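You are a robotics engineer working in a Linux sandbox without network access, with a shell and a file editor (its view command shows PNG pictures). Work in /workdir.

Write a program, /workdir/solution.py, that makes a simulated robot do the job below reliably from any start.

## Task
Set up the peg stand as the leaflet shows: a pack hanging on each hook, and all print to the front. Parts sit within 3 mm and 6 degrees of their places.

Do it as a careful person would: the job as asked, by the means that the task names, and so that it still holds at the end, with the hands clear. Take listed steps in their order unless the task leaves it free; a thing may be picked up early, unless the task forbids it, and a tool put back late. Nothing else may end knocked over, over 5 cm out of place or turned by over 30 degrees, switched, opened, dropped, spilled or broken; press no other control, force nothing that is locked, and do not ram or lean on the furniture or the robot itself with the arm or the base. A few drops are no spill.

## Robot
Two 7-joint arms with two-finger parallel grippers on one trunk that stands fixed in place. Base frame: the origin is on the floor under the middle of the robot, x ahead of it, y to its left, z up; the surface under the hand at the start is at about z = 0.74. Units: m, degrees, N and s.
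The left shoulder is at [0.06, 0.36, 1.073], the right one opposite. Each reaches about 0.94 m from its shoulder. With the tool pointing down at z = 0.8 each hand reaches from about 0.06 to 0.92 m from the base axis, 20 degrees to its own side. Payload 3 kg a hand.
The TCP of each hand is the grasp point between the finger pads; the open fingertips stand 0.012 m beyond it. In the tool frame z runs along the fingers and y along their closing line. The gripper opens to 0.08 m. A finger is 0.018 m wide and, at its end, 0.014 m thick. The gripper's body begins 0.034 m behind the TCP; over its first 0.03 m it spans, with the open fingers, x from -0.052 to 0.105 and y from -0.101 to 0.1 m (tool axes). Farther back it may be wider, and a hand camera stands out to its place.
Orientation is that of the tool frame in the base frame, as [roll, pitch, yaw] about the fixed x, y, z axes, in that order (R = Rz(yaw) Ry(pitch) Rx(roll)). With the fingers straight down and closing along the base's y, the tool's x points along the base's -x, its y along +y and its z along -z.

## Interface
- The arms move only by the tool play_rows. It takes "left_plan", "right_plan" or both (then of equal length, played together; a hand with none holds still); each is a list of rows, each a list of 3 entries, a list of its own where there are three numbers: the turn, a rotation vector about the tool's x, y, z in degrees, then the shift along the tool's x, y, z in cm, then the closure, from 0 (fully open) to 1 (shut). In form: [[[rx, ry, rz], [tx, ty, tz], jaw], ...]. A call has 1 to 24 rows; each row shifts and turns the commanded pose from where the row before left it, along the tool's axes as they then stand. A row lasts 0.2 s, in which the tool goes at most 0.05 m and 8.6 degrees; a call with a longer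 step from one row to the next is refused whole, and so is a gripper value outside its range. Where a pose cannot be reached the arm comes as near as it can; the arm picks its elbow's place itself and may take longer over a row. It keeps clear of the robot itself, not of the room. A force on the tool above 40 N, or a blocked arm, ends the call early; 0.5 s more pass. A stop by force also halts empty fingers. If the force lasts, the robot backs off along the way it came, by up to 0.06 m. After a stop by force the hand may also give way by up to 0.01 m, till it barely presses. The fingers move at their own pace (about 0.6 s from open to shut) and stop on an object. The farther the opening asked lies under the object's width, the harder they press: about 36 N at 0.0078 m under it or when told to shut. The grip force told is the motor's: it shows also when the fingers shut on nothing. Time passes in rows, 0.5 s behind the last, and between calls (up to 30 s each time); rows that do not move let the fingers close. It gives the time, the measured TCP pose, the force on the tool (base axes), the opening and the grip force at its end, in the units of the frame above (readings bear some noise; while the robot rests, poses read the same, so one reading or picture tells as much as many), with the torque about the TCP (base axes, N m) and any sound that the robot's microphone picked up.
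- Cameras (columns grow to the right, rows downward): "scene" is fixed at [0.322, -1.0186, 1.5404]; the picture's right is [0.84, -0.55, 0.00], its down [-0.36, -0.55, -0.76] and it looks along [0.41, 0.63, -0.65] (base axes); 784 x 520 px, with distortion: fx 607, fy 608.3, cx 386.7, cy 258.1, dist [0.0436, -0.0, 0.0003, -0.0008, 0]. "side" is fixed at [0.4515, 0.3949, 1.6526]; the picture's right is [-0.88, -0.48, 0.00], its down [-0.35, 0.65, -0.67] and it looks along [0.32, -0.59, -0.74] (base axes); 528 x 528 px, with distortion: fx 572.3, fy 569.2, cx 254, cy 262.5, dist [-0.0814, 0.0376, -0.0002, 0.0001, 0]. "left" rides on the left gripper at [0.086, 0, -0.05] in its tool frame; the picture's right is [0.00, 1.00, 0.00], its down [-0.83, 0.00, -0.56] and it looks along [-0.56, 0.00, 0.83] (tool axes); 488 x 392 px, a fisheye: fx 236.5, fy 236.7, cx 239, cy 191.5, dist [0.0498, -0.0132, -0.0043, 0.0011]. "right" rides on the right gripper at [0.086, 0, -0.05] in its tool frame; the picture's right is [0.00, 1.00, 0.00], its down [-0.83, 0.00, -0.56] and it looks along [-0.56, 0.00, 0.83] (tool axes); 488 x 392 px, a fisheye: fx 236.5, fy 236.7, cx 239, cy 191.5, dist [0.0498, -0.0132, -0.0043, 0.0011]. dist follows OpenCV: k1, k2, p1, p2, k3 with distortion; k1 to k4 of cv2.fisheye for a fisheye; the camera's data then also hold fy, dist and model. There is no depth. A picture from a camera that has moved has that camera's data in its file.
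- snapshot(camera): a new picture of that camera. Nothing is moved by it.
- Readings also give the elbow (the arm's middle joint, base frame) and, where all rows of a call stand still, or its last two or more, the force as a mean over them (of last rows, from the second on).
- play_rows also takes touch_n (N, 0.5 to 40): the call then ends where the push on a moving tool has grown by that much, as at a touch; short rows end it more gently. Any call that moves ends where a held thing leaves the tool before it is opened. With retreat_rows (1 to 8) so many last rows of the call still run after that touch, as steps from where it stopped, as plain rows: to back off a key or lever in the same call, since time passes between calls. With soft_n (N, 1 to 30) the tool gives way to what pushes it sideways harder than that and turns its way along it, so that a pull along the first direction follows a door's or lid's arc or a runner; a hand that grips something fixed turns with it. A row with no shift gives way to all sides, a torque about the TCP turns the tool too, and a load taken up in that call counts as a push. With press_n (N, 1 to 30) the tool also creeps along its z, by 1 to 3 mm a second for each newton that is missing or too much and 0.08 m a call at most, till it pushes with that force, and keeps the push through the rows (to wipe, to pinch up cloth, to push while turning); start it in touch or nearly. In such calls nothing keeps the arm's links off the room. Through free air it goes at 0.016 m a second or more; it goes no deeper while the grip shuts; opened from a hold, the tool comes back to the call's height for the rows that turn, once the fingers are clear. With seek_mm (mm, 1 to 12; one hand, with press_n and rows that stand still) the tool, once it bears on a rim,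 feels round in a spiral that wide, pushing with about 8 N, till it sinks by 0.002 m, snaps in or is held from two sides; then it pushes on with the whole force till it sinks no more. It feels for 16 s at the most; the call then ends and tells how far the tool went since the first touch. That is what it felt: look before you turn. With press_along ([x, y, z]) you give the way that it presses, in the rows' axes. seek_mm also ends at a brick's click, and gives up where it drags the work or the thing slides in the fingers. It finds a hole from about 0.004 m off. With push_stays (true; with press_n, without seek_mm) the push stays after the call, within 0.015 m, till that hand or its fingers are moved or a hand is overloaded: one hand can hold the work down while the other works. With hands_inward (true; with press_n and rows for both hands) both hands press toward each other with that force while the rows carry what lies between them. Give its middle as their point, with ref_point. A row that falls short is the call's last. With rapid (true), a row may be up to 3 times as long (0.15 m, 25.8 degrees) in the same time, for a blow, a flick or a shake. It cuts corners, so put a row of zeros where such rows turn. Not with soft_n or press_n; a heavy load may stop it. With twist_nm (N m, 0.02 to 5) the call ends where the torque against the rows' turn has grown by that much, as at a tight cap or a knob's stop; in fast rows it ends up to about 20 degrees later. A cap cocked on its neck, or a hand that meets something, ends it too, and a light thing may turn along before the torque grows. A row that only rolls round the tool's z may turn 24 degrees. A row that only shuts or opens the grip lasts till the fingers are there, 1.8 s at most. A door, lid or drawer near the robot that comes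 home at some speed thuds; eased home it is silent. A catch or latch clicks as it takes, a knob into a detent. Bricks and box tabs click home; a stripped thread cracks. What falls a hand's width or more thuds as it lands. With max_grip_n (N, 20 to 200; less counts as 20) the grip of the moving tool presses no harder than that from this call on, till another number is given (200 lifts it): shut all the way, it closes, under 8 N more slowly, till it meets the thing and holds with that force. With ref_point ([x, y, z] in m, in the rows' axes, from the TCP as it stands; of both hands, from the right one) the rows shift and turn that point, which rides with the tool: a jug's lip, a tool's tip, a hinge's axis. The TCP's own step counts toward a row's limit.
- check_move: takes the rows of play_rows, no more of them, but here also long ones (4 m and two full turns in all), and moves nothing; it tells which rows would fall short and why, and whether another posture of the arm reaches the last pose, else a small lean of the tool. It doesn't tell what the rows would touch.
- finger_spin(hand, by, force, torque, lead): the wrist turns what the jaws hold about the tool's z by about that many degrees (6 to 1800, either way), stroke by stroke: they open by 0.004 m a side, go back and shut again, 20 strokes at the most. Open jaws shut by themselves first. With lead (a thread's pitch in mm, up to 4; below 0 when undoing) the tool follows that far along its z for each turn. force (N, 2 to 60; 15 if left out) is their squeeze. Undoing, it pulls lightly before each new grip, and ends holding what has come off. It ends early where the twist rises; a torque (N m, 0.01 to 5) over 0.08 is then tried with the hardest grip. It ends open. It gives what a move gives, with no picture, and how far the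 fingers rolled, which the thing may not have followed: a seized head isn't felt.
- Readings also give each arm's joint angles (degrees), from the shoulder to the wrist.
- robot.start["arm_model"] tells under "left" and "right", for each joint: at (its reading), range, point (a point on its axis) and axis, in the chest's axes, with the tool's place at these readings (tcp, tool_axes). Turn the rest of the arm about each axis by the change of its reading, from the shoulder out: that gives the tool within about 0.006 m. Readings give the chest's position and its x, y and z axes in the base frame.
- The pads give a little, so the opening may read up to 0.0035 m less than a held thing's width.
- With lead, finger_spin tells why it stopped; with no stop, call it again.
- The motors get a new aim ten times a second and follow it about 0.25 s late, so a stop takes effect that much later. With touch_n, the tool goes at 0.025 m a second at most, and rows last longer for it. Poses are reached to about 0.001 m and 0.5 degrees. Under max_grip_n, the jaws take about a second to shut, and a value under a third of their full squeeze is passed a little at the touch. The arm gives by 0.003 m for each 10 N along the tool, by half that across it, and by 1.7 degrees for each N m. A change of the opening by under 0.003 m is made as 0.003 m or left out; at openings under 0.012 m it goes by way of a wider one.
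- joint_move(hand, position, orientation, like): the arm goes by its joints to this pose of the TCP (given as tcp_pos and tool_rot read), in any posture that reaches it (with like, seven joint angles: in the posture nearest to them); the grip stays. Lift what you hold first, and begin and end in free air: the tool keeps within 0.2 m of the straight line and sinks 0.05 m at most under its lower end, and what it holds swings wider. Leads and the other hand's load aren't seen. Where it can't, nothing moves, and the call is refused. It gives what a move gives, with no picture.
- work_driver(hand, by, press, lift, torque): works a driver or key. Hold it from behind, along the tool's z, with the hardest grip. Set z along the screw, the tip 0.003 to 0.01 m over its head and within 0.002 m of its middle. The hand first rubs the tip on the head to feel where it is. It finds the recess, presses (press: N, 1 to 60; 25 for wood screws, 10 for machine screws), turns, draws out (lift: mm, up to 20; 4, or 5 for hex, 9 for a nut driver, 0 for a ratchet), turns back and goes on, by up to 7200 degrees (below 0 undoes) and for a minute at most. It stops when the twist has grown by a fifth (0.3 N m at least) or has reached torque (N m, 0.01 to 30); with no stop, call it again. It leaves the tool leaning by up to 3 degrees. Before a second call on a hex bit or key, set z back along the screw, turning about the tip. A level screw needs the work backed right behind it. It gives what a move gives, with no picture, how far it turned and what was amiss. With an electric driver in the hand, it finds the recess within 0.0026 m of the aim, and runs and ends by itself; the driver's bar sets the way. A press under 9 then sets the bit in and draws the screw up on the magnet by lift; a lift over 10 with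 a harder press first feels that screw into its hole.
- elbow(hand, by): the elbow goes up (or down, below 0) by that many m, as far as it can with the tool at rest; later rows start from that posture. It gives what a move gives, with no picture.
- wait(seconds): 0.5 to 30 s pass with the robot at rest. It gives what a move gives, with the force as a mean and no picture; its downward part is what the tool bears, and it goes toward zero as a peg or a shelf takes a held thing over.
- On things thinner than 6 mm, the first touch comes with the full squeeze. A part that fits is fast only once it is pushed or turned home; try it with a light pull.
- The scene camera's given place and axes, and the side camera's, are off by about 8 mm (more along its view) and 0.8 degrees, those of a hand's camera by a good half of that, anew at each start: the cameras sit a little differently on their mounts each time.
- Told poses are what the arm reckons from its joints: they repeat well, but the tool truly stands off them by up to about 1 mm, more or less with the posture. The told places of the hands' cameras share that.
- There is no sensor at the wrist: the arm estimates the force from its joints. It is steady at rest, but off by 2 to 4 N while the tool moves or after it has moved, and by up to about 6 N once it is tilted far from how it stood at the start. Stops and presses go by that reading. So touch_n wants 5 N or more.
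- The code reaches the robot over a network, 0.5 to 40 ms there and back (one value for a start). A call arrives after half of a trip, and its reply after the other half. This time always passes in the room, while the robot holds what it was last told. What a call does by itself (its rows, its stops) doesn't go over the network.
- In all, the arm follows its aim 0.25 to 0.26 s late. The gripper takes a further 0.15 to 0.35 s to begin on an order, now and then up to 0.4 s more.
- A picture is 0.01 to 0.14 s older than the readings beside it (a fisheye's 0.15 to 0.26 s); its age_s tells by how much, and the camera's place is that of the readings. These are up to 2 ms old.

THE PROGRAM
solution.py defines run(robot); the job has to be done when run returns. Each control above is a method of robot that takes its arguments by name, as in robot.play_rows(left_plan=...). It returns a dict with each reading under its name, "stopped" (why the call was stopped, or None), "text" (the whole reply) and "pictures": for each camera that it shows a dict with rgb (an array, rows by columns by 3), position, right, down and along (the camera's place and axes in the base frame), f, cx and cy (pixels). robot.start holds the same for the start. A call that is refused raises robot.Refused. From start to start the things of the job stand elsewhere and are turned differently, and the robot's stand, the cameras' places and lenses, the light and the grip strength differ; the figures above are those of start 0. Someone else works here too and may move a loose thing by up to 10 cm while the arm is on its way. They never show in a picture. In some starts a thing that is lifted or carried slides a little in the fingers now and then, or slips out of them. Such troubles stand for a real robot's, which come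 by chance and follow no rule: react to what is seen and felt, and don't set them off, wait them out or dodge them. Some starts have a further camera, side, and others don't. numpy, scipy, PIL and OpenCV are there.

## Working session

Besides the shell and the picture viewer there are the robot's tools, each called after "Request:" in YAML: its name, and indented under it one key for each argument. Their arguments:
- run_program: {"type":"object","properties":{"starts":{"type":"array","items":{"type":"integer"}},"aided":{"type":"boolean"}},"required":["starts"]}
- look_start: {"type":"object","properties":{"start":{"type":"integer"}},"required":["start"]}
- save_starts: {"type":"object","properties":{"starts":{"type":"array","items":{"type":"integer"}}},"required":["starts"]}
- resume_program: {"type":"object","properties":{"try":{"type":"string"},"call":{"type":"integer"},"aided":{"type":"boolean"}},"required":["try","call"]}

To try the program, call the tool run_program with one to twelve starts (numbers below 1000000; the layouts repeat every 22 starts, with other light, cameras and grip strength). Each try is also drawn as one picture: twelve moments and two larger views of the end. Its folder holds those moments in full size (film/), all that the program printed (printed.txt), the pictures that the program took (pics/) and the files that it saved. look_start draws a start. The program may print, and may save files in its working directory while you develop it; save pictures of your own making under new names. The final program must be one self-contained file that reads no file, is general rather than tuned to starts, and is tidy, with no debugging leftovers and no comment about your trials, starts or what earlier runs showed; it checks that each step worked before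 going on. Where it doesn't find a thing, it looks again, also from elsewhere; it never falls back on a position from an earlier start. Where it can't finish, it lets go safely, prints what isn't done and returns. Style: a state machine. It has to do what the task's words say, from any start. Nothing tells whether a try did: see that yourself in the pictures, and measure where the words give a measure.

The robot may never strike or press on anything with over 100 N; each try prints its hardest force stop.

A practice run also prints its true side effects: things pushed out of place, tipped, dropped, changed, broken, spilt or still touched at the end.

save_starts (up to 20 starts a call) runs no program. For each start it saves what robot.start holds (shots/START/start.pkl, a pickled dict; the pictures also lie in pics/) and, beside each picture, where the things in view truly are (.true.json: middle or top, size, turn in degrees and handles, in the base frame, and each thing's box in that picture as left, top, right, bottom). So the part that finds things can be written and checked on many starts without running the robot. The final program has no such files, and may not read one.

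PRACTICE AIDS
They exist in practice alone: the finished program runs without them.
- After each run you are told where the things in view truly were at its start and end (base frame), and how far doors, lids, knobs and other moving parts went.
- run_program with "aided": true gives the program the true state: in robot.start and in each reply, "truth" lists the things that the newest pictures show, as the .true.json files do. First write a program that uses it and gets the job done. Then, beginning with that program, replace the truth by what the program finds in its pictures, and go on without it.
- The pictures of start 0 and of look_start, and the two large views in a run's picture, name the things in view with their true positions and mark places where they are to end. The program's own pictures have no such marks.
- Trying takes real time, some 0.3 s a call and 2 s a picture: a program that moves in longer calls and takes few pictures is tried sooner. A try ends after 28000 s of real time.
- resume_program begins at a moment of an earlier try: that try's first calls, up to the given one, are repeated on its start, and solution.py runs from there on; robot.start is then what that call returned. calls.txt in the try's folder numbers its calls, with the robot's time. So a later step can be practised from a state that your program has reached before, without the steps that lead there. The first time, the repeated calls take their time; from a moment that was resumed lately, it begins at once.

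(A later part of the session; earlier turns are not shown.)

```bash
cd /workdir && cat src/c_vision.py
```

```text
# ---------------------------------------------------------------- pictures

def ramp(values, zero_at, one_at):
    return np.clip((values - zero_at) / (one_at - zero_at), 0, 1)


def colour_share(colour, a, b, light):
    """How much pixels look like a colour, from red-green, blue-green and log brightness.

    All three are taken relative to the table's wood, which removes the camera's own cast.
    """
    if colour == "wood":
        return ramp(np.hypot(a, b), 0.04, 0.02) * ramp(light, -1.1, -0.8)
    if colour == "red":
        return ramp(a, 0.10, 0.18) * ramp(b - 0.27 * a, 0.045, 0.015) * ramp(b, -0.05, -0.02)
    if colour == "blue":
        return ramp(b, 0.13, 0.19) * ramp(a, -0.01, -0.04)
    if colour == "yellow":
        return ramp(b, -0.08, -0.16) * ramp(a + 0.6 * b, 0.03, 0)
    if colour == "pink":
        return ramp(a, 0.07, 0.14) * ramp(b - 0.27 * a, 0.015, 0.045)
    if colour == "pale":
        return ramp(a, 0.005, 0.03) * ramp(a, 0.19, 0.12) * ramp(b - 0.27 * a, 0.015, 0.04)
    if colour == "title":
        return np.maximum(colour_share("pink", a, b, light), 0.8 * ramp(b - 0.27 * a, 0.02, 0.04) * ramp(a, 0, 0.03))
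    if colour == "brown":
        return ramp(a, 0.02, 0.045) * ramp(a, 0.17, 0.13) * ramp(b, 0, -0.02) * ramp(b, -0.14, -0.1)
    grey = ramp(a, 0.03, 0.005) * ramp(b, 0.02, 0.04) * ramp(b, 0.17, 0.13)
    level = light - 8 * (b - 0.08)
    if colour == "dark":
        return np.maximum(grey * ramp(level, -0.35, -0.55), ramp(light, -1.0, -1.3))
    if colour == "label":
        return grey * ramp(level, -0.7, -0.45)
    white = grey * ramp(level, -0.3, -0.05)
    if colour == "paper":
        return np.maximum(white, 0.6 * (1 - colour_share("wood", a, b, light)))
    return white


WHITES = {"white", "label"}


def widened(depth):
    return cv2.dilate(np.isfinite(depth).astype(np.uint8), np.ones((5, 5))) > 0


def small_pose(step):
    return pose(turn(step[3:]), step[:3])


class Camera:
    """A hand camera: its fisheye lens, its wood colour, and what is known of its mount."""

    def __init__(self, picture, hand):
        self.focal = np.array([picture["f"], picture["fy"]])
        self.centre = np.array([picture["cx"], picture["cy"]])
        self.bend = np.array(picture["dist"], float)
        self.size = picture["rgb"].shape[1::-1]
        axes = np.array([picture["right"], picture["down"], picture["along"]]).T
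        self.told_mount = inverse(hand) @ pose(turn(turn_vector(axes)), picture["position"])
        self.mount_error = np.zeros(6)
        self.mount_information = np.diag(np.array([4 * MM, 4 * MM, 7 * MM] + [0.6 * DEG] * 3) ** -2)
        self.rays = self._rays()
        self.usable = (self.rays[..., 2] > math.cos(60 * DEG)) & ((self.rays @ self.told_mount[2, :3]) > 0.26)
        self.wood = self._wood(picture["rgb"], hand @ self.told_mount)

    @property
    def mount(self):
        return self.told_mount @ small_pose(self.mount_error)

    def _stretch(self, angle):
        square = angle * angle
        k = [float(value) for value in self.bend]
        return 1 + square * (k[0] + square * (k[1] + square * (k[2] + square * k[3])))

    def _rays(self):
        flat = (np.dstack(np.meshgrid(*map(np.arange, self.size))) - self.centre) / self.focal
        angle = bent = length(flat)
        for _ in range(8):
            angle = bent / self._stretch(angle)
        return np.dstack([unit(flat) * np.sin(angle)[..., None], np.cos(angle)])

    def _wood(self, rgb, frame):
        """The commonest colour at table height ahead of the camera."""
        rays = self.rays @ frame[:3, :3].T
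        ahead = rays[..., 0] / np.maximum(-rays[..., 2], 1e-6)
        pixels = cv2.blur(rgb, (5, 5))[self.usable & (ahead > 0.35) & (ahead < 1.5)].astype(float) + 1
        shares = pixels / pixels.sum(1, keepdims=True)
        guesses = shares[::len(shares) // 60]
        warm = guesses[:, 0] - guesses[:, 2] > 0.03
        near = [length(shares - guess) < 0.012 for guess in (guesses[warm] if warm.any() else guesses)]
        return np.median(pixels[max(near, key=np.sum)], axis=0)

    def project(self, points):
        """Pixels of points in the camera's own axes."""
        off_axis = np.hypot(points[..., 0], points[..., 1]) + 1e-9
        angle = np.minimum(np.arctan2(off_axis, points[..., 2]), 1.5)
        scale = (angle * self._stretch(angle) / off_axis)[..., None]
        return points[..., :2] * scale * self.focal.astype(points.dtype) + self.centre.astype(points.dtype)

    def index(self, pixels):
        """Row and column of pixels; those outside fall on the border, which is never usable."""
        whole = (pixels + 0.5).astype(int)
        return np.clip(whole[..., 1], 0, self.size[1] - 1), np.clip(whole[..., 0], 0, self.size[0] - 1)


class View:
    """One picture, with the pose of the hand that took it and boxes round the robot's parts in it."""

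    def __init__(self, camera, rgb, hand, robot_parts):
        self.camera, self.hand = camera, hand
        self.error = np.zeros(6)
        self.image = cv2.GaussianBlur(rgb.astype(np.float32), (0, 0), 0.6)
        relative = cv2.GaussianBlur(self.image, (0, 0), 0.7) / camera.wood.astype(np.float32) + 0.02
        total = relative.sum(-1)
        red, green, blue = np.moveaxis(relative, -1, 0) / total
        self.features = red - green, blue - green, np.log(total / 3)
        self.robot_parts = robot_parts
        self.shares = {}

    @property
    def frame(self):
        return self.hand @ self.camera.mount @ small_pose(self.error)

    def project(self, points):
        return self.camera.project(transform(inverse(self.frame), points))

    def share(self, colour):
        if colour not in self.shares:
            self.shares[colour] = colour_share(colour, *self.features)
        return self.shares[colour]

    def depth(self, boxes):
        """For each pixel the distance to the nearest of the boxes."""
        rays = self.camera.rays[::2, ::2]
        result = np.full(rays.shape[:2], np.inf, np.float32)
        for frame, half in zip(*boxes.at(inverse(self.frame))):
            distance, radius = length(frame[:3, 3]), length(half)
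            cone = rays @ frame[:3, 3] > (math.sqrt(distance ** 2 - radius ** 2) if distance > radius else -1)
            hit = Boxes(frame[None], half[None]).entry(np.zeros(3), rays[cone])
            result[cone] = np.minimum(result[cone], hit)
        return cv2.resize(result, self.camera.size, interpolation=cv2.INTER_NEAREST)

    def free_depth(self, boxes):
        """The same, widened a little and zero at the lens' rim; and the pixels that show the robot."""
        own = self.depth(self.robot_parts)
        depth = cv2.erode(np.minimum(self.depth(boxes), own).clip(0, 9), np.ones((3, 3)))
        depth[~self.camera.usable] = 0
        depth[:3] = depth[-3:] = depth[:, :3] = depth[:, -3:] = 0
        return depth, widened(own)


# ---------------------------------------------------------------- finding by colour

class Evidence:
    """What some pictures say for and against poses of one shape among other known things."""

    def __init__(self, shape, views, others, table=None):
        self.shape, self.views, self.sights = shape, views, []
        solids = Boxes.join(other.solid for other in others)
        for view in views:
            depth, doubtful = view.free_depth(solids)
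            if table is not None:
                doubtful |= ~table.fills(view) & (depth > 5)
            maps = []
            for colour in shape.palette:
                kin = {colour, "paper"} | (WHITES if colour in WHITES else set())
                alike = Boxes.join(other.solid for other in others if kin & set(other.shape.palette))
                taken = widened(view.depth(alike))
                value = 2 * view.share(colour) - 1
                unsure = taken | (doubtful if colour in WHITES | {"dark", "paper"} else False)
                maps.append(np.where(unsure & (value > 0), 0.2 * value, value))
            self.sights.append((view, np.array(maps), depth))

    def weigh(self, poses, stride=1):
        """For each pose: pixels that fit less pixels that don't, and pixels in sight."""
        shape = self.shape
        points, normals = shape.points[::stride].astype(np.float32), shape.normals[::stride]
        score, seen = np.zeros((2, len(poses)))
        for view, maps, depth in self.sights:
            relative = inverse(view.frame) @ poses
            local = transform(relative.astype(np.float32), points)
            distance = np.sqrt(np.einsum("nmi,nmi->nm", local, local))
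            facing = inverse(relative)[:, :3, 3] @ normals.T - (points * normals).sum(1)
            row, column = view.camera.index(view.camera.project(local))
            area = stride * shape.areas[::stride] * view.camera.focal.prod() * np.maximum(facing, 0) / distance ** 3
            area *= distance < depth[row, column] + 3 * MM
            score += (area * maps[shape.colours[::stride], row, column]).sum(1)
            seen += area.sum(1)
        return score, seen

    def peaks(self, grid, count=3):
        """The places in a grid of points (..., 3) that have the shape's colours in most pictures."""
        total, sighted = np.zeros(grid.shape[:-1]), np.zeros(grid.shape[:-1])
        for view, maps, depth in self.sights:
            row, column = view.camera.index(view.project(grid))
            visible = length(grid - view.frame[:3, 3]) < depth[row, column]
            total += visible * maps.max(0)[row, column]
            sighted += visible
        cell = length(grid[0, 1, 0] - grid[0, 0, 0])
        blur = self.shape.radius / cell / 6
        field = ndimage.gaussian_filter(np.maximum(total / (sighted + 1), 0), (0, blur, blur))
        tops = (field == ndimage.maximum_filter(field, (len(grid) * 2, 1 + int(6 * blur), 1 + int(6 * blur))))
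        tops &= field > max(0.25 * field.max(), 0.01)
        return grid[tops][np.argsort(-field[tops])[:count]]

    def climb(self, poses, spread, rounds=10, tries=24, stride=1):
        """Improve each pose by random steps that start at this spread and shrink."""
        random = np.random.default_rng(0)
        for k in range(rounds):
            size = len(poses), tries, 6
            steps = (random.normal(size=size) * (random.random(size) < 0.6)) @ spread.T * 0.75 ** k
            steps[:, 0] = 0
            pivots = transform(poses, self.shape.middle[None])
            trials = nudged(poses[:, None], steps, pivots)
            scores = self.weigh(trials.reshape(-1, 4, 4), stride)[0].reshape(len(poses), tries)
            poses = trials[np.arange(len(poses)), scores.argmax(1)]
        return poses[np.argsort(-scores.max(1))]

    def best(self, poses, count):
        """The most telling of many poses, none much like a better one."""
        scores = np.concatenate([self.weigh(part, 3)[0] for part in np.array_split(poses, len(poses) // 500 + 1)])
        kept = []
        for candidate in poses[np.argsort(-scores)[:20 * count]]:
            if all(angle_between(candidate, other) > 25 or length(candidate[:3, 3] - other[:3, 3]) > 0.03
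                   for other in kept):
                kept.append(candidate)
        return np.array(kept[:count])

    def facing(self, frame):
        """This pose, or a flipped one if the print clearly speaks for that."""
        flipped = frame @ self.shape.flips
        score, seen = self.weigh(flipped)
        score[0] += 0.04 * seen[0] + 40
        return flipped[score.argmax()]

    def support(self, frame):
        """From -1 to 1: how well the pixels in sight fit this pose."""
        score, seen = self.weigh(frame[None])
        return score[0] / (seen[0] + 30)


def spread_of(across, up, tilt, yaw):
    """How uncertain a pose is (the root of its covariance), from mm and degrees."""
    return np.diag([across * MM, across * MM, up * MM, tilt * DEG, tilt * DEG, yaw * DEG])


# ---------------------------------------------------------------- measuring by edges

def nearest_edges(image, pixels, normals, reach):
    """How far along each normal the picture has an edge, and how strong that is."""
    along = np.arange(-reach - 1.5, reach + 1.51, 0.5)
    sideways = np.array([-1.5, -0.5, 0.5, 1.5])[:, None] * (normals[:, ::-1] * [1, -1])[:, None, None]
    spots = pixels[:, None, None] + along[:, None, None] * normals[:, None, None] + sideways
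    spots = spots.astype(np.float32).reshape(len(pixels), -1, 2)
    profile = cv2.remap(image, spots[..., 0], spots[..., 1], cv2.INTER_CUBIC).reshape(len(pixels), -1, 4, 3).mean(2)
    slope = length(profile[:, 2:] - profile[:, :-2])
    before, here, after = slope[:, :-2], slope[:, 1:-1], slope[:, 2:]
    merit = here * (here >= before) * (here > after) * np.exp(-(along[2:-2] / reach) ** 2)
    top = np.arange(len(pixels)), merit.argmax(1)
    fine = (before - after)[top] / np.minimum((before - 2 * here + after)[top], -1e-6) / 4
    return along[2:-2][top[1]] + np.clip(fine, -0.25, 0.25), here[top] * (merit[top] > 0)


def edge_errors(view, thing, solids, reach):
    """For a thing's edge points in sight: place, pixels per metre across the edge, error, weight."""
    shape, eye = thing.shape, view.frame[:3, 3]
    points, ways = transform(thing.pose, shape.edge_points), shape.edge_ways @ thing.pose[:3, :3].T
    points += unit(np.cross(ways, points - eye)) * shape.edge_radii[:, None]
    pixels = view.project(points)
    chord = view.project(points + ways * shape.spacing) - pixels
    density = np.minimum(length(chord) / 3, 1)
    keep = view.camera.usable[view.camera.index(pixels)] & (np.diff(np.cumsum(density) // 1, prepend=0) > 0)
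    keep &= (pixels > 8).all(1) & (pixels < np.subtract(view.camera.size, 8)).all(1)
    keep[keep] = solids.entry(eye, points[keep] - eye) > 0.9995
    points, pixels, normals = points[keep], pixels[keep], unit(chord[keep])[:, ::-1] * [1, -1]
    if not len(points):
        return points, points, np.zeros(0), np.zeros(0)
    error, strength = nearest_edges(view.image, pixels, normals, reach)
    gains = np.stack([((view.project(points + 1e-6 * axis) - pixels) * normals).sum(1) / 1e-6 for axis in (X, Y, Z)], 1)
    return points, gains, error, ramp(strength, 3, 15)


def fit_edges(priors, views, others, reach=4, calibrate=False):
    """Move things ({thing: spread}) till their edges meet those in the pictures.

    Each of several pictures may be a little off its told place. With calibrate the camera's
    mount is fitted too. Returns for each thing the share of its edge points that were met.
    """
    things, camera = list(priors), views[0].camera
    first_view = 6 * len(things) + 6
    wobble = np.repeat([0.5 * MM, 0.06 * DEG], 3) * (1 if len(views) > 1 else 1e-3)
    spreads = list(priors.values()) + [np.eye(6) * 1e-7] + [np.diag(wobble)] * len(views)
    stiffness = block_diag(*(np.linalg.inv(spread @ spread.T) for spread in spreads))
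    mount = slice(first_view - 6, first_view)
    if calibrate:
        stiffness[mount, mount] = camera.mount_information
    travelled = np.zeros(len(stiffness))
    for view in views:
        view.error = np.zeros(6)
    for radius in [r for r in (8, 8, 6, 6, 4, 4, 3, 2) if r <= reach] + [2, 1.5, 1.5]:
        solids = Boxes.join(thing.solid for thing in things + [o for o in others if o not in priors])
        rows = []
        for (v, view), (t, thing) in itertools.product(enumerate(views), enumerate(things)):
            points, gains, error, weight = edge_errors(view, thing, Boxes.join([solids, view.robot_parts]), radius)
            jacobian = np.zeros((len(points), len(stiffness)))
            jacobian[:, 6 * t:6 * t + 6] = np.hstack([gains, np.cross(points - thing.middle, gains)])
            eye, axes = view.frame[:3, 3], view.frame[:3, :3]
            own = slice(first_view + 6 * v, first_view + 6 * v + 6)
            jacobian[:, own] = jacobian[:, mount] = -np.hstack([gains @ axes, np.cross(points - eye, gains) @ axes])
            rows.append((jacobian, error, weight, np.full(len(points), t)))
        jacobian, error, weight, owner = map(np.concatenate, zip(*rows))
        step = np.zeros(len(stiffness))
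        for _ in range(6):
            weighted = jacobian.T * weight / (1 + ((error - jacobian @ step) / (radius / 4)) ** 2) / 0.6 ** 2
            normal = weighted @ jacobian + stiffness
            step = np.linalg.solve(normal, weighted @ error - stiffness @ travelled)
        travelled += step
        for t, thing in enumerate(things):
            thing.pose = nudged(thing.pose, step[6 * t:6 * t + 6], thing.middle)
        camera.mount_error = camera.mount_error + step[mount]
        for v, view in enumerate(views):
            view.error = view.error + step[first_view + 6 * v:first_view + 6 * v + 6]
    if calibrate:
        camera.mount_information = np.linalg.inv(np.linalg.inv(normal)[mount, mount])
    met = weight * (abs(error - jacobian @ step) < 0.8)
    return {thing: met[owner == t].sum() / ((owner == t).sum() + 5) for t, thing in enumerate(things)}


class Table:
    """The outline of the table top: the hull of the largest patch of wood seen at its height."""

    CELL = 0.005

    def __init__(self, views):
        self.grid = np.stack(np.meshgrid([TABLE_Z], np.arange(0.2, 1.4, self.CELL), np.arange(-1.2, 0.8, self.CELL),
                                         indexing="ij"), -1)[..., [1, 2, 0]]
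        votes, sighted = np.zeros((2,) + self.grid.shape[1:3])
        for view in views:
            row, column = view.camera.index(view.project(self.grid[0]))
            visible = view.free_depth(Boxes.join([]))[0][row, column] > 5
            votes += visible * view.share("wood")[row, column]
            sighted += visible
        wood = ndimage.binary_opening(votes > 0.45 * sighted + 0.1, iterations=3)
        labels, _ = ndimage.label(wood)
        patch = labels == 1 + np.bincount(labels.ravel(), minlength=2)[1:].argmax()
        inside = np.zeros(wood.shape, np.uint8)
        if patch.any():
            cv2.fillConvexPoly(inside, cv2.convexHull(np.argwhere(patch)[:, ::-1].astype(np.int32)), 1)
        self.margins = ndimage.distance_transform_edt(np.pad(inside, 1))[1:-1, 1:-1] * self.CELL

    def margin(self, points):
        """How far inside the outline points lie; zero outside."""
        cells = np.rint((points[..., :2] - self.grid[0, 0, 0, :2]) / self.CELL)
        cells = np.clip(cells, 0, np.subtract(self.margins.shape, 1)).astype(int)
        return self.margins[cells[..., 0], cells[..., 1]]

    def fills(self, view):
        """The pixels whose rays end on the table."""
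        rays, eye = view.camera.rays @ view.frame[:3, :3].T, view.frame[:3, 3]
        return self.margin(eye + rays * (eye[2] - TABLE_Z) / np.maximum(-rays[..., 2:], 1e-3)) > 0.01

    def layers(self, heights):
        """A grid of points at these heights over the table."""
        rows, columns = ndimage.find_objects((self.margins > 0).astype(int))[0]
        return self.grid[:, rows, columns] + np.multiply.outer(heights, Z)[:, None, None]


def resting_poses(shape, places, floors=(TABLE_Z,), rests=None, step=15):
    """All ways in which the shape can lie on those floors with its middle over those places."""
    turned = (about(Z, np.arange(0, 360, step))[:, None] @ (shape.rests if rests is None else rests)).reshape(-1, 4, 4)
    middles = transform(turned, shape.middle[None])[:, 0] * [1, 1, 0]
    return np.array([moved(turned, [x, y, floor] - middles) for x, y, _ in places for floor in floors]).reshape(-1, 4, 4)
```

```bash
cd /workdir && cat src/d_arm.py src/e_scene.py
```

```text
# ---------------------------------------------------------------- arms

class Trouble(Exception):
    """A step didn't go as planned."""


DOWN = pose(np.diag([-1.0, 1.0, -1.0]))
FULL_OPENING = 0.08


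def tool(place, yaw=0, tilt=0):
    """The hand pointing down, its fingers swung by tilt towards the direction yaw."""
    return moved(about(Z, yaw) @ about(Y, -tilt) @ DOWN, np.array(place, float))


def backed(hand, distance):
    return hand @ pose(place=[0, 0, -distance])


class Kinematics:
    """The arm's joints, for telling beforehand which poses it reaches with ease."""

    def __init__(self, model, chest):
        self.zero, self.limits = np.array(model["at"]) * DEG, np.array(model["range"]) * DEG
        self.points = transform(chest, np.array(model["point"]))
        self.axes = unit(np.array(model["axis"]) @ chest[:3, :3].T)
        self.hand = chest @ pose(turn(turn_vector(np.array(model["tool_axes"]).T)), model["tcp"])
        self.shoulder = self.points[0]
        self.span = length(self.points[3] - self.shoulder) + length(self.points[5] - self.points[3])
        self.cross = np.cross(np.eye(3), self.axes[:, None])

    def forward(self, joints):
        """The hand's poses, and a point on and the direction of each joint's axis."""
        rotation, place = np.tile(np.eye(3), (len(joints), 1, 1)), np.zeros((len(joints), 3))
        points, axes = [], []
        for angle, point, axis, cross in zip((joints - self.zero).T[..., None, None], self.points, self.axes, self.cross):
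            points.append(rotation @ point + place)
            axes.append(rotation @ axis)
            rotation = rotation @ (np.eye(3) + np.sin(angle) * cross + (1 - np.cos(angle)) * cross @ cross)
            place = points[-1] - rotation @ point
        return pose(rotation, place) @ self.hand, np.stack(points, 1), np.stack(axes, 1)

    def may_reach(self, hands):
        return length(hands[..., :3, 3] - 0.207 * hands[..., :3, 2] - self.shoulder) < self.span + 0.09

    def _first_guess(self, hands):
        wrist = hands[:, :3, 3] - 0.207 * hands[:, :3, 2] - self.shoulder
        joints = np.tile(np.array([0, 15, 0, 100, 0, 65, 0]) * DEG, (len(hands), 1))
        joints[:, 0] = np.arctan2(wrist[:, 1], wrist[:, 0])
        guess, _, axes = self.forward(joints)
        upright = turn(swing(hands[:, :3, 2], guess[:, :3, 2])) @ hands[:, :3, :3]
        joints[:, 6] = (turn_vector(upright @ np.swapaxes(guess[:, :3, :3], 1, 2)) * axes[:, 6]).sum(1)
        return joints

    def solve(self, hands, seeds=None):
        """Joint angles with the elbow up, and how awkward each pose is (infinite: out of reach)."""
        joints = self._first_guess(hands) if seeds is None else seeds.copy()
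        freedom = np.array([1, 1, 0.3, 1, 1, 1, 1])
        for _ in range(26):
            now, points, axes = self.forward(joints)
            error = np.hstack([hands[:, :3, 3] - now[:, :3, 3], 0.3 * turn_vector(hands @ inverse(now))])
            columns = np.concatenate([np.cross(axes, now[:, None, :3, 3] - points), 0.3 * axes], -1) * freedom[:, None]
            damping = 0.2 * np.minimum(length(error), 0.08) + 1e-5
            normal = np.swapaxes(columns, 1, 2) @ columns + np.eye(6) * damping[:, None, None]
            step = (columns @ np.linalg.solve(normal, error[..., None]))[..., 0] * freedom
            joints += step / np.maximum(abs(step).max(1, keepdims=True) / 0.4, 1)
            joints[:, :6] = np.clip(joints[:, :6], self.limits[:6, 0], self.limits[:6, 1])
            joints[:, 3] = np.maximum(joints[:, 3], 24 * DEG)
        if seeds is None:
            joints[:, 6] = (joints[:, 6] - self.limits[6].mean() + math.pi) % (2 * math.pi) + self.limits[6].mean() - math.pi
        spare_reach = self.span - length(points[:, 5] - self.shoulder)
        spare_turn = np.minimum(joints - self.limits[:, 0], self.limits[:, 1] - joints).min(1) / DEG
        strain = (ramp(spare_reach, 0.03, 0) + ramp(spare_reach, 0.008, 0) + ramp(spare_turn, 25, 5) + 0.7 * ramp(joints[:, 5] / DEG, 20, 0)
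                  + 0.7 * ramp(abs(joints[:, 4]) / DEG, 60, 120))
        return joints, np.where((length(error) < 0.5 * MM) & (spare_reach > 1.5 * MM) & (spare_turn > 5), strain, np.inf)

    def limbs(self, joints):
        """Boxes round the forearm and the wrist."""
        _, points, axes = self.forward(joints)
        wrist, across = points[:, 5], axes[:, 5]
        offset = points[:, 6] - wrist
        offset = unit(offset - (offset * axes[:, 6]).sum(1, keepdims=True) * axes[:, 6])
        frames = [pose(np.stack([way, across, np.cross(way, across)], -1), wrist + way * ahead)
                  for way, ahead in ((axes[:, 4], -0.16), (offset, 0.044))]
        return Boxes(np.stack(frames, 1), np.array([[0.21, 0.1, 0.055], [0.09, 0.06, 0.06]]))


class Arm:
    """One arm: its readings, its moves, its camera and what it holds."""

    def __init__(self, robot, side):
        start = robot.start
        self.robot, self.side = robot, side
        self.kinematics = Kinematics(start["arm_model"][side], pose(np.array(start["chest axes"]).T, start["chest position"]))
        self.held = self.grasp = self.grip = self.held_width = None
        self.camera = self.other = None
        self.read(start)
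        self.aim, self.closure = self.pose, 0.0

    def read(self, reply):
        rotation = Rotation.from_euler("xyz", reply[self.side + "_tool_rot"], degrees=True).as_matrix()
        self.pose = pose(rotation, reply[self.side + "_tcp_pos"])
        self.joints = np.array(reply[self.side + "_joint angles"]) * DEG
        self.width = reply[self.side + "_gripper_width"]
        self.force = np.array(reply[self.side + "_contact_force"])
        if self.held:
            self.held.pose = self.pose @ self.grip

    @property
    def solid(self):
        limbs = self.kinematics.limbs(self.joints[None])
        return Boxes.join([hand_boxes(self.width).at(self.pose), Boxes(limbs.poses[0], limbs.halves)])

    def hold(self, thing):
        """Note that the thing, where it is now, rides with this hand."""
        if self.held is not thing:
            self.held_width = self.width
        self.held, self.grip, thing.carrier = thing, inverse(self.pose) @ thing.pose, self

    def _unhold(self):
        thing, self.held = self.held, None
        thing.carrier = self.other if self.other.held is thing else None
        return thing

    def clamped(self, frame):
        """The nearest pose of the held thing that lies flat between the pads."""
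        meant, closing, tcp = frame @ self.grasp.pose, self.pose[:3, 1], self.pose[:3, 3]
        flat = nudged(frame, np.r_[0, 0, 0, swing(meant[:3, 1], closing)], tcp)
        return moved(flat, closing * (closing @ (tcp - (flat @ self.grasp.pose)[:3, 3])))

    @property
    def slack(self):
        """How far the held thing may have moved: it slides and turns between the pads."""
        axes = self.pose[:3, :3]
        return block_diag(axes * [4 * MM, 0.7 * MM, 4 * MM], axes * [0.3 * DEG, 5 * DEG, 0.3 * DEG])

    def carrying(self, thing_poses):
        """The hand's poses that put the held thing at those poses."""
        return thing_poses @ inverse(self.grip)

    def _play(self, rows, **options):
        reply = self.robot.play_rows(**{self.side + "_plan": rows}, **options)
        self.read(reply)
        if reply["stopped"]:
            self.aim = self.pose
        if self.held and ("left the tool" in (reply["stopped"] or "") or self.width < 0.5 * self.held_width):
            thing = self._unhold()
            if not thing.carrier:
                thing.lose()
            raise Trouble(f"the {thing.name} slipped out of the fingers")
        return reply["stopped"]

    def _still_row(self):
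        return [[0, 0, 0], [0, 0, 0], self.closure]

    def _rows(self, hands, step, corners):
        rows, last = [], self.aim
        for hand in hands:
            rotation, offset = turn_vector(inverse(last) @ hand), hand[:3, 3] - last[:3, 3]
            count = math.ceil(max(length(offset) / step, length(rotation) / min(8 * DEG, 5 * step), 1e-6))
            for k in range(count):
                axes = last[:3, :3] @ turn(rotation * k / count)
                rows.append([(rotation / count / DEG).tolist(), (offset @ axes / count * 100).tolist(), self.closure])
            if corners:
                rows.append(self._still_row())
            last = hand
        return rows

    def feel(self, hands, step=0.004, touch=8):
        """Go slowly through these poses till a touch; tell whether there was one."""
        rows = self._rows(hands, step, corners=False)
        for first in range(0, len(rows), 24):
            if self._play(rows[first:first + 24], touch_n=touch):
                return True
        self.aim = hands[-1]
        return False

    def push(self, hands, step=0.01, corners=True):
        """Go through these poses, also against a light contact."""
        rows = self._rows(hands, step, corners)
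        for first in range(0, len(rows), 24):
            stopped = self._play(rows[first:first + 24])
            if stopped:
                raise Trouble(f"the {self.side} arm was stopped: {stopped}")
        self.aim = hands[-1]

    def move(self, hands, step=0.01, corners=True):
        """Go through these poses in free air, and see that the last one is reached."""
        goal = hands[-1]
        for _ in range(3):
            self.push(hands, step, corners)
            error = self.pose[:3, 3] - goal[:3, 3]
            if length(error) < 2 * MM and angle_between(self.pose, goal) < 0.8:
                self.aim = nudged(goal, 0.35 * np.r_[error, turn_vector(self.pose @ inverse(goal))], goal[:3, 3])
                return
            self.aim, hands = self.pose, [goal]
            if length(error) > 0.03 or angle_between(self.pose, goal) > 10:
                break
        if length(error) > 4 * MM or angle_between(self.pose, goal) > 2:
            raise Trouble(f"the {self.side} arm fell short of a pose")

    def jaws(self, width, **options):
        self.closure = float(np.clip(1 - width / FULL_OPENING, 0, 1))
        self._play([self._still_row()] * 3, **options)

    def let_go(self):
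        self._unhold()
        self.jaws(self.grasp.opening)

    def look(self):
        """A picture from the hand's camera, once the hand has come to rest."""
        self._play([self._still_row()])
        picture = self.robot.snapshot(camera=self.side)["pictures"][self.side]
        self.camera = self.camera or Camera(picture, self.pose)
        return View(self.camera, picture["rgb"], self.pose, Boxes.join([finger_boxes(self.width).at(self.pose), self.other.solid]))


# ---------------------------------------------------------------- the room as it is known

STILL = spread_of(8, 0.6, 0.3, 6)
FREE = spread_of(4, 4, 5, 5)
SURE = spread_of(2, 1, 0.3, 0.7)
CONVINCING = 0.6
OVER_FRAME = box((-110, 30), 150, (BASE_TOP, 280))

Fit = namedtuple("Fit", "merit pose")


class Scene:
    """All things, where they are, and where they are to go."""

    def __init__(self):
        self.table = None
        self.frame, self.leaflet = Thing("frame", FRAME), Thing("leaflet", LEAFLET)
        self.header, self.holder, self.rack = Thing("header", HEADER), Thing("holder", HOLDER), Thing("rack", RACK)
        self.hooks = [Thing("hook", HOOK) for _ in range(3)]
        self.packs = [Thing(f"{colour} pack", PACKS[colour]) for colour in ("red", "blue", "yellow")]
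        self.things = [self.frame, self.leaflet, self.holder, self.rack, self.header] + self.packs + self.hooks
        self.parts = self.hooks + self.packs + [self.header]

    def known(self, *but):
        return [thing for thing in self.things if thing.pose is not None and thing not in but]

    def obstacles(self, *but):
        """The table, whatever may stand beside it, and the known things."""
        corners = self.table.layers(np.zeros(1))[0][[0, -1], [0, -1]] / MM
        (near, right, top), (far, left, _) = corners
        room = [box((near, far), (right, left), (0, top)), box((0, far), (left + 120, left + 500), (0, 2000))]
        return Boxes.join(room + [thing.solid for thing in self.known(*but)])

    def hook_place(self, slot):
        """Slots count from the left."""
        return self.frame.pose @ shift(0, (1 - slot) * HOOK_PITCH, BAR_TOP)

    def pack_place(self, slot):
        hook = self.hook_in(slot)
        side = (inverse(self.frame.pose) @ hook.pose)[1, 3] / MM if hook else (1 - slot) * HOOK_PITCH
        return self.frame.pose @ shift(-PACK_AHEAD, side, BAR_TOP - PRONG_DROP - 0.6 - HANG_HEIGHT)

    def header_place(self):
        return self.frame.pose @ shift(0, 0, SLOT_FLOOR)

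    def rack_places(self, pitches):
        seats = [self.rack.pose @ shift(0, k * RACK_PITCH, RACK_TOP) for k in pitches]
        return [seat @ about(Z, yaw) for seat in seats for yaw in (0, 180)]

    def hook_in(self, slot):
        return next((hook for hook in self.hooks if is_near(hook, self.hook_place(slot), 3, 6) and not hook.carrier), None)

    def is_over_frame(self, thing):
        return thing in self.parts and OVER_FRAME.at(self.frame.pose).contain(thing.middle[None])[0]

    def hanging_slot(self, thing):
        """The slot on whose prong a pack is threaded, if any."""
        if thing in self.packs:
            for slot in range(3):
                x, y, z = (inverse(self.hook_place(slot)) @ thing.pose @ shift(0, 0, HOLE_MIDDLE))[:3, 3] / MM
                if -PRONG_REACH - 2 < x < 0 and abs(y) < 10 and abs(z + PRONG_DROP) < 12:
                    return slot
        return None

    def measure(self, priors, views, reach=4, calibrate=False):
        """Fit things to pictures; what the frame bears moves along with it."""
        before = self.frame.pose
        borne = [thing for thing in self.known(*priors) if self.is_over_frame(thing) and not thing.carrier]
        met = fit_edges(priors, views, self.known(), reach, calibrate)
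        for thing in borne:
            thing.pose = self.frame.pose @ inverse(before) @ thing.pose
        return met

    def settled(self, thing):
        """The thing's pose put right on what it rests on; None if it is far from any rest."""
        rests = [moved(rest, Z * TABLE_Z) for rest in thing.shape.rests]
        if thing in self.parts:
            if self.is_over_frame(thing):
                rests = [moved(rest, Z * BASE_TOP * MM) for rest in rests]
            if thing not in self.packs:
                rests.append(pose(place=Z * (TABLE_Z + (HOLDER_FLOOR if thing is self.header else RACK_TOP) * MM)))
        rests = np.array(rests)
        tilts = swing(rests[:, 2, :3] @ thing.pose[:3, :3].T, Z)
        level = nudged(thing.pose, np.hstack([0 * tilts, tilts]), thing.middle)
        drops = rests[:, 2, 3] - level[:, 2, 3]
        misfit = np.hypot(length(tilts) / (15 * DEG), drops / (9 * MM)) + 9 * (rests[:, 2, :3] @ thing.pose[2, :3] < 0)
        best = misfit.argmin()
        return moved(level[best], Z * drops[best]) if misfit[best] < 1 or thing not in self.parts else None

    def _polish(self, thing, evidence, start, reach):
        """The edge fit from a start, with its merit; one that rests properly is preferred to a free one."""
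        thing.pose = start
        resting, slack = (thing.carrier.clamped(start), thing.carrier.slack) if thing.carrier else (self.settled(thing), STILL)
        trials = ([(start, FREE, 0)] if thing in self.parts else []) + ([] if resting is None else [(resting, slack, 0.15)])
        results = []
        for thing.pose, freedom, bonus in trials:
            met = fit_edges({thing: freedom}, evidence.views, self.known(), reach)[thing]
            facing = evidence.facing(thing.pose)
            results.append(Fit(met + evidence.support(facing) + bonus, facing))
        return max(results, key=lambda fit: fit.merit)

    def follow(self, thing, views, spread):
        """Measure a thing that is about where it was; tell whether it is really there."""
        evidence, before = Evidence(thing.shape, views, self.known(thing), self.table), thing.pose
        near, far = (self._polish(thing, evidence, start, 4)
                     for start in (before, evidence.climb(before[None], spread, tries=60)[0]))
        best = far if far.merit > near.merit + 0.04 else near
        thing.pose = best.pose if best.merit > CONVINCING else before
        return best.merit > CONVINCING

    def update(self, views):
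        """Drop the things that are no longer where they were, and search for all that are not known."""
        for thing in self.known(self.holder, self.rack):
            if not thing.carrier and self.is_missing(thing, views):
                thing.lose()
        for thing in self.things:
            if thing is self.holder and thing.pose is None:
                self.find_full_holder(views)
            if thing.pose is None:
                self.find(thing, views)

    def find_full_holder(self, views):
        """The header and its holder hide much of each other, so they are first looked for as one."""
        both = Thing("full holder", FULL_HOLDER)
        if self.header.pose is None and self.find(both, views):
            self.holder.pose, self.header.pose = both.pose, both.pose @ shift(0, 0, HOLDER_FLOOR)

    def is_missing(self, thing, views):
        """Whether the thing's place is well in sight and plainly doesn't show it."""
        (score,), (seen,) = Evidence(thing.shape, views, self.known(thing)).weigh(thing.pose[None])
        return seen > 250 and score < -0.25 * seen

    def likely_poses(self, thing):
        """Seats in which the thing may be, apart from standing or lying somewhere."""
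        seats = [] if thing.last_pose is None else [thing.last_pose]
        if thing in self.hooks and self.rack.pose is not None:
            seats += self.rack_places(np.linspace(-1.3, 1.3, 27))
        if thing is self.header and self.holder.pose is not None:
            seats.append(self.holder.pose @ shift(0, 0, HOLDER_FLOOR))
        if self.frame.pose is not None:
            if thing in self.hooks:
                seats += [self.frame.pose @ shift(0, y, BAR_TOP) for y in np.arange(-119, 120, 8.5)]
            if thing in self.packs:
                seats += [self.pack_place(slot) @ shift(x, 0, 0) for slot in range(3) for x in (-15, 0, 15)]
            if thing is self.header:
                seats.append(self.header_place())
        return np.array(seats).reshape(-1, 4, 4)

    def find(self, thing, views):
        """Search the pictures for a thing in any pose; tell whether it was found."""
        shape, others = thing.shape, self.known(thing)
        evidence = Evidence(shape, views, others, self.table)
        tumbles = len(shape.rests) > 1
        heights = [0.008, 0.025, 0.045, 0.07, 0.11, 0.16] if tumbles else [0.005, shape.middle[2]]
        places = evidence.peaks(self.table.layers(np.array(heights)))
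        floors = (TABLE_Z, TABLE_Z + BASE_TOP * MM) if tumbles else (TABLE_Z,)
        guesses = [resting_poses(shape, places, floors), self.likely_poses(thing)]
        reach = shape.radius / MM / 5
        best = self._refine(thing, evidence, np.concatenate(guesses),
                            spread_of(reach, 2, 4, 8) if tumbles else spread_of(reach, 0, 0, 8))
        if tumbles and best.merit < 1.2 and len(places):
            turns = pose(Rotation.random(1200, random_state=1).as_matrix())
            anyhow = np.concatenate([moved(turns, place - transform(turns, shape.middle[None])[:, 0]) for place in places])
            best = max(best, self._refine(thing, evidence, anyhow, spread_of(reach, reach, 10, 10)), key=lambda fit: fit.merit)
        thing.pose = best.pose if best.merit > CONVINCING else None
        return thing.pose is not None

    def _refine(self, thing, evidence, guesses, spread):
        """The best fit that comes of some guesses."""
        results = [Fit(0, None)]
        if len(guesses):
            climbed = evidence.climb(evidence.best(guesses, 8), spread, stride=2)
            scores = evidence.weigh(climbed)[0]
            for candidate, score in zip(climbed[:3], scores):
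                if score > max(0.7 * scores.max(), 30):
                    fit = self._polish(thing, evidence, candidate, 3 if thing in self.parts else 8)
                    results.append(Fit(fit.merit * (score / scores.max()) ** 0.5, fit.pose))
        return max(results, key=lambda fit: fit.merit)


def is_near(thing, place, millimetres, degrees):
    return (thing.pose is not None and length(thing.pose[:3, 3] - place[:3, 3]) < millimetres * MM
            and angle_between(thing.pose, place) < degrees)
```

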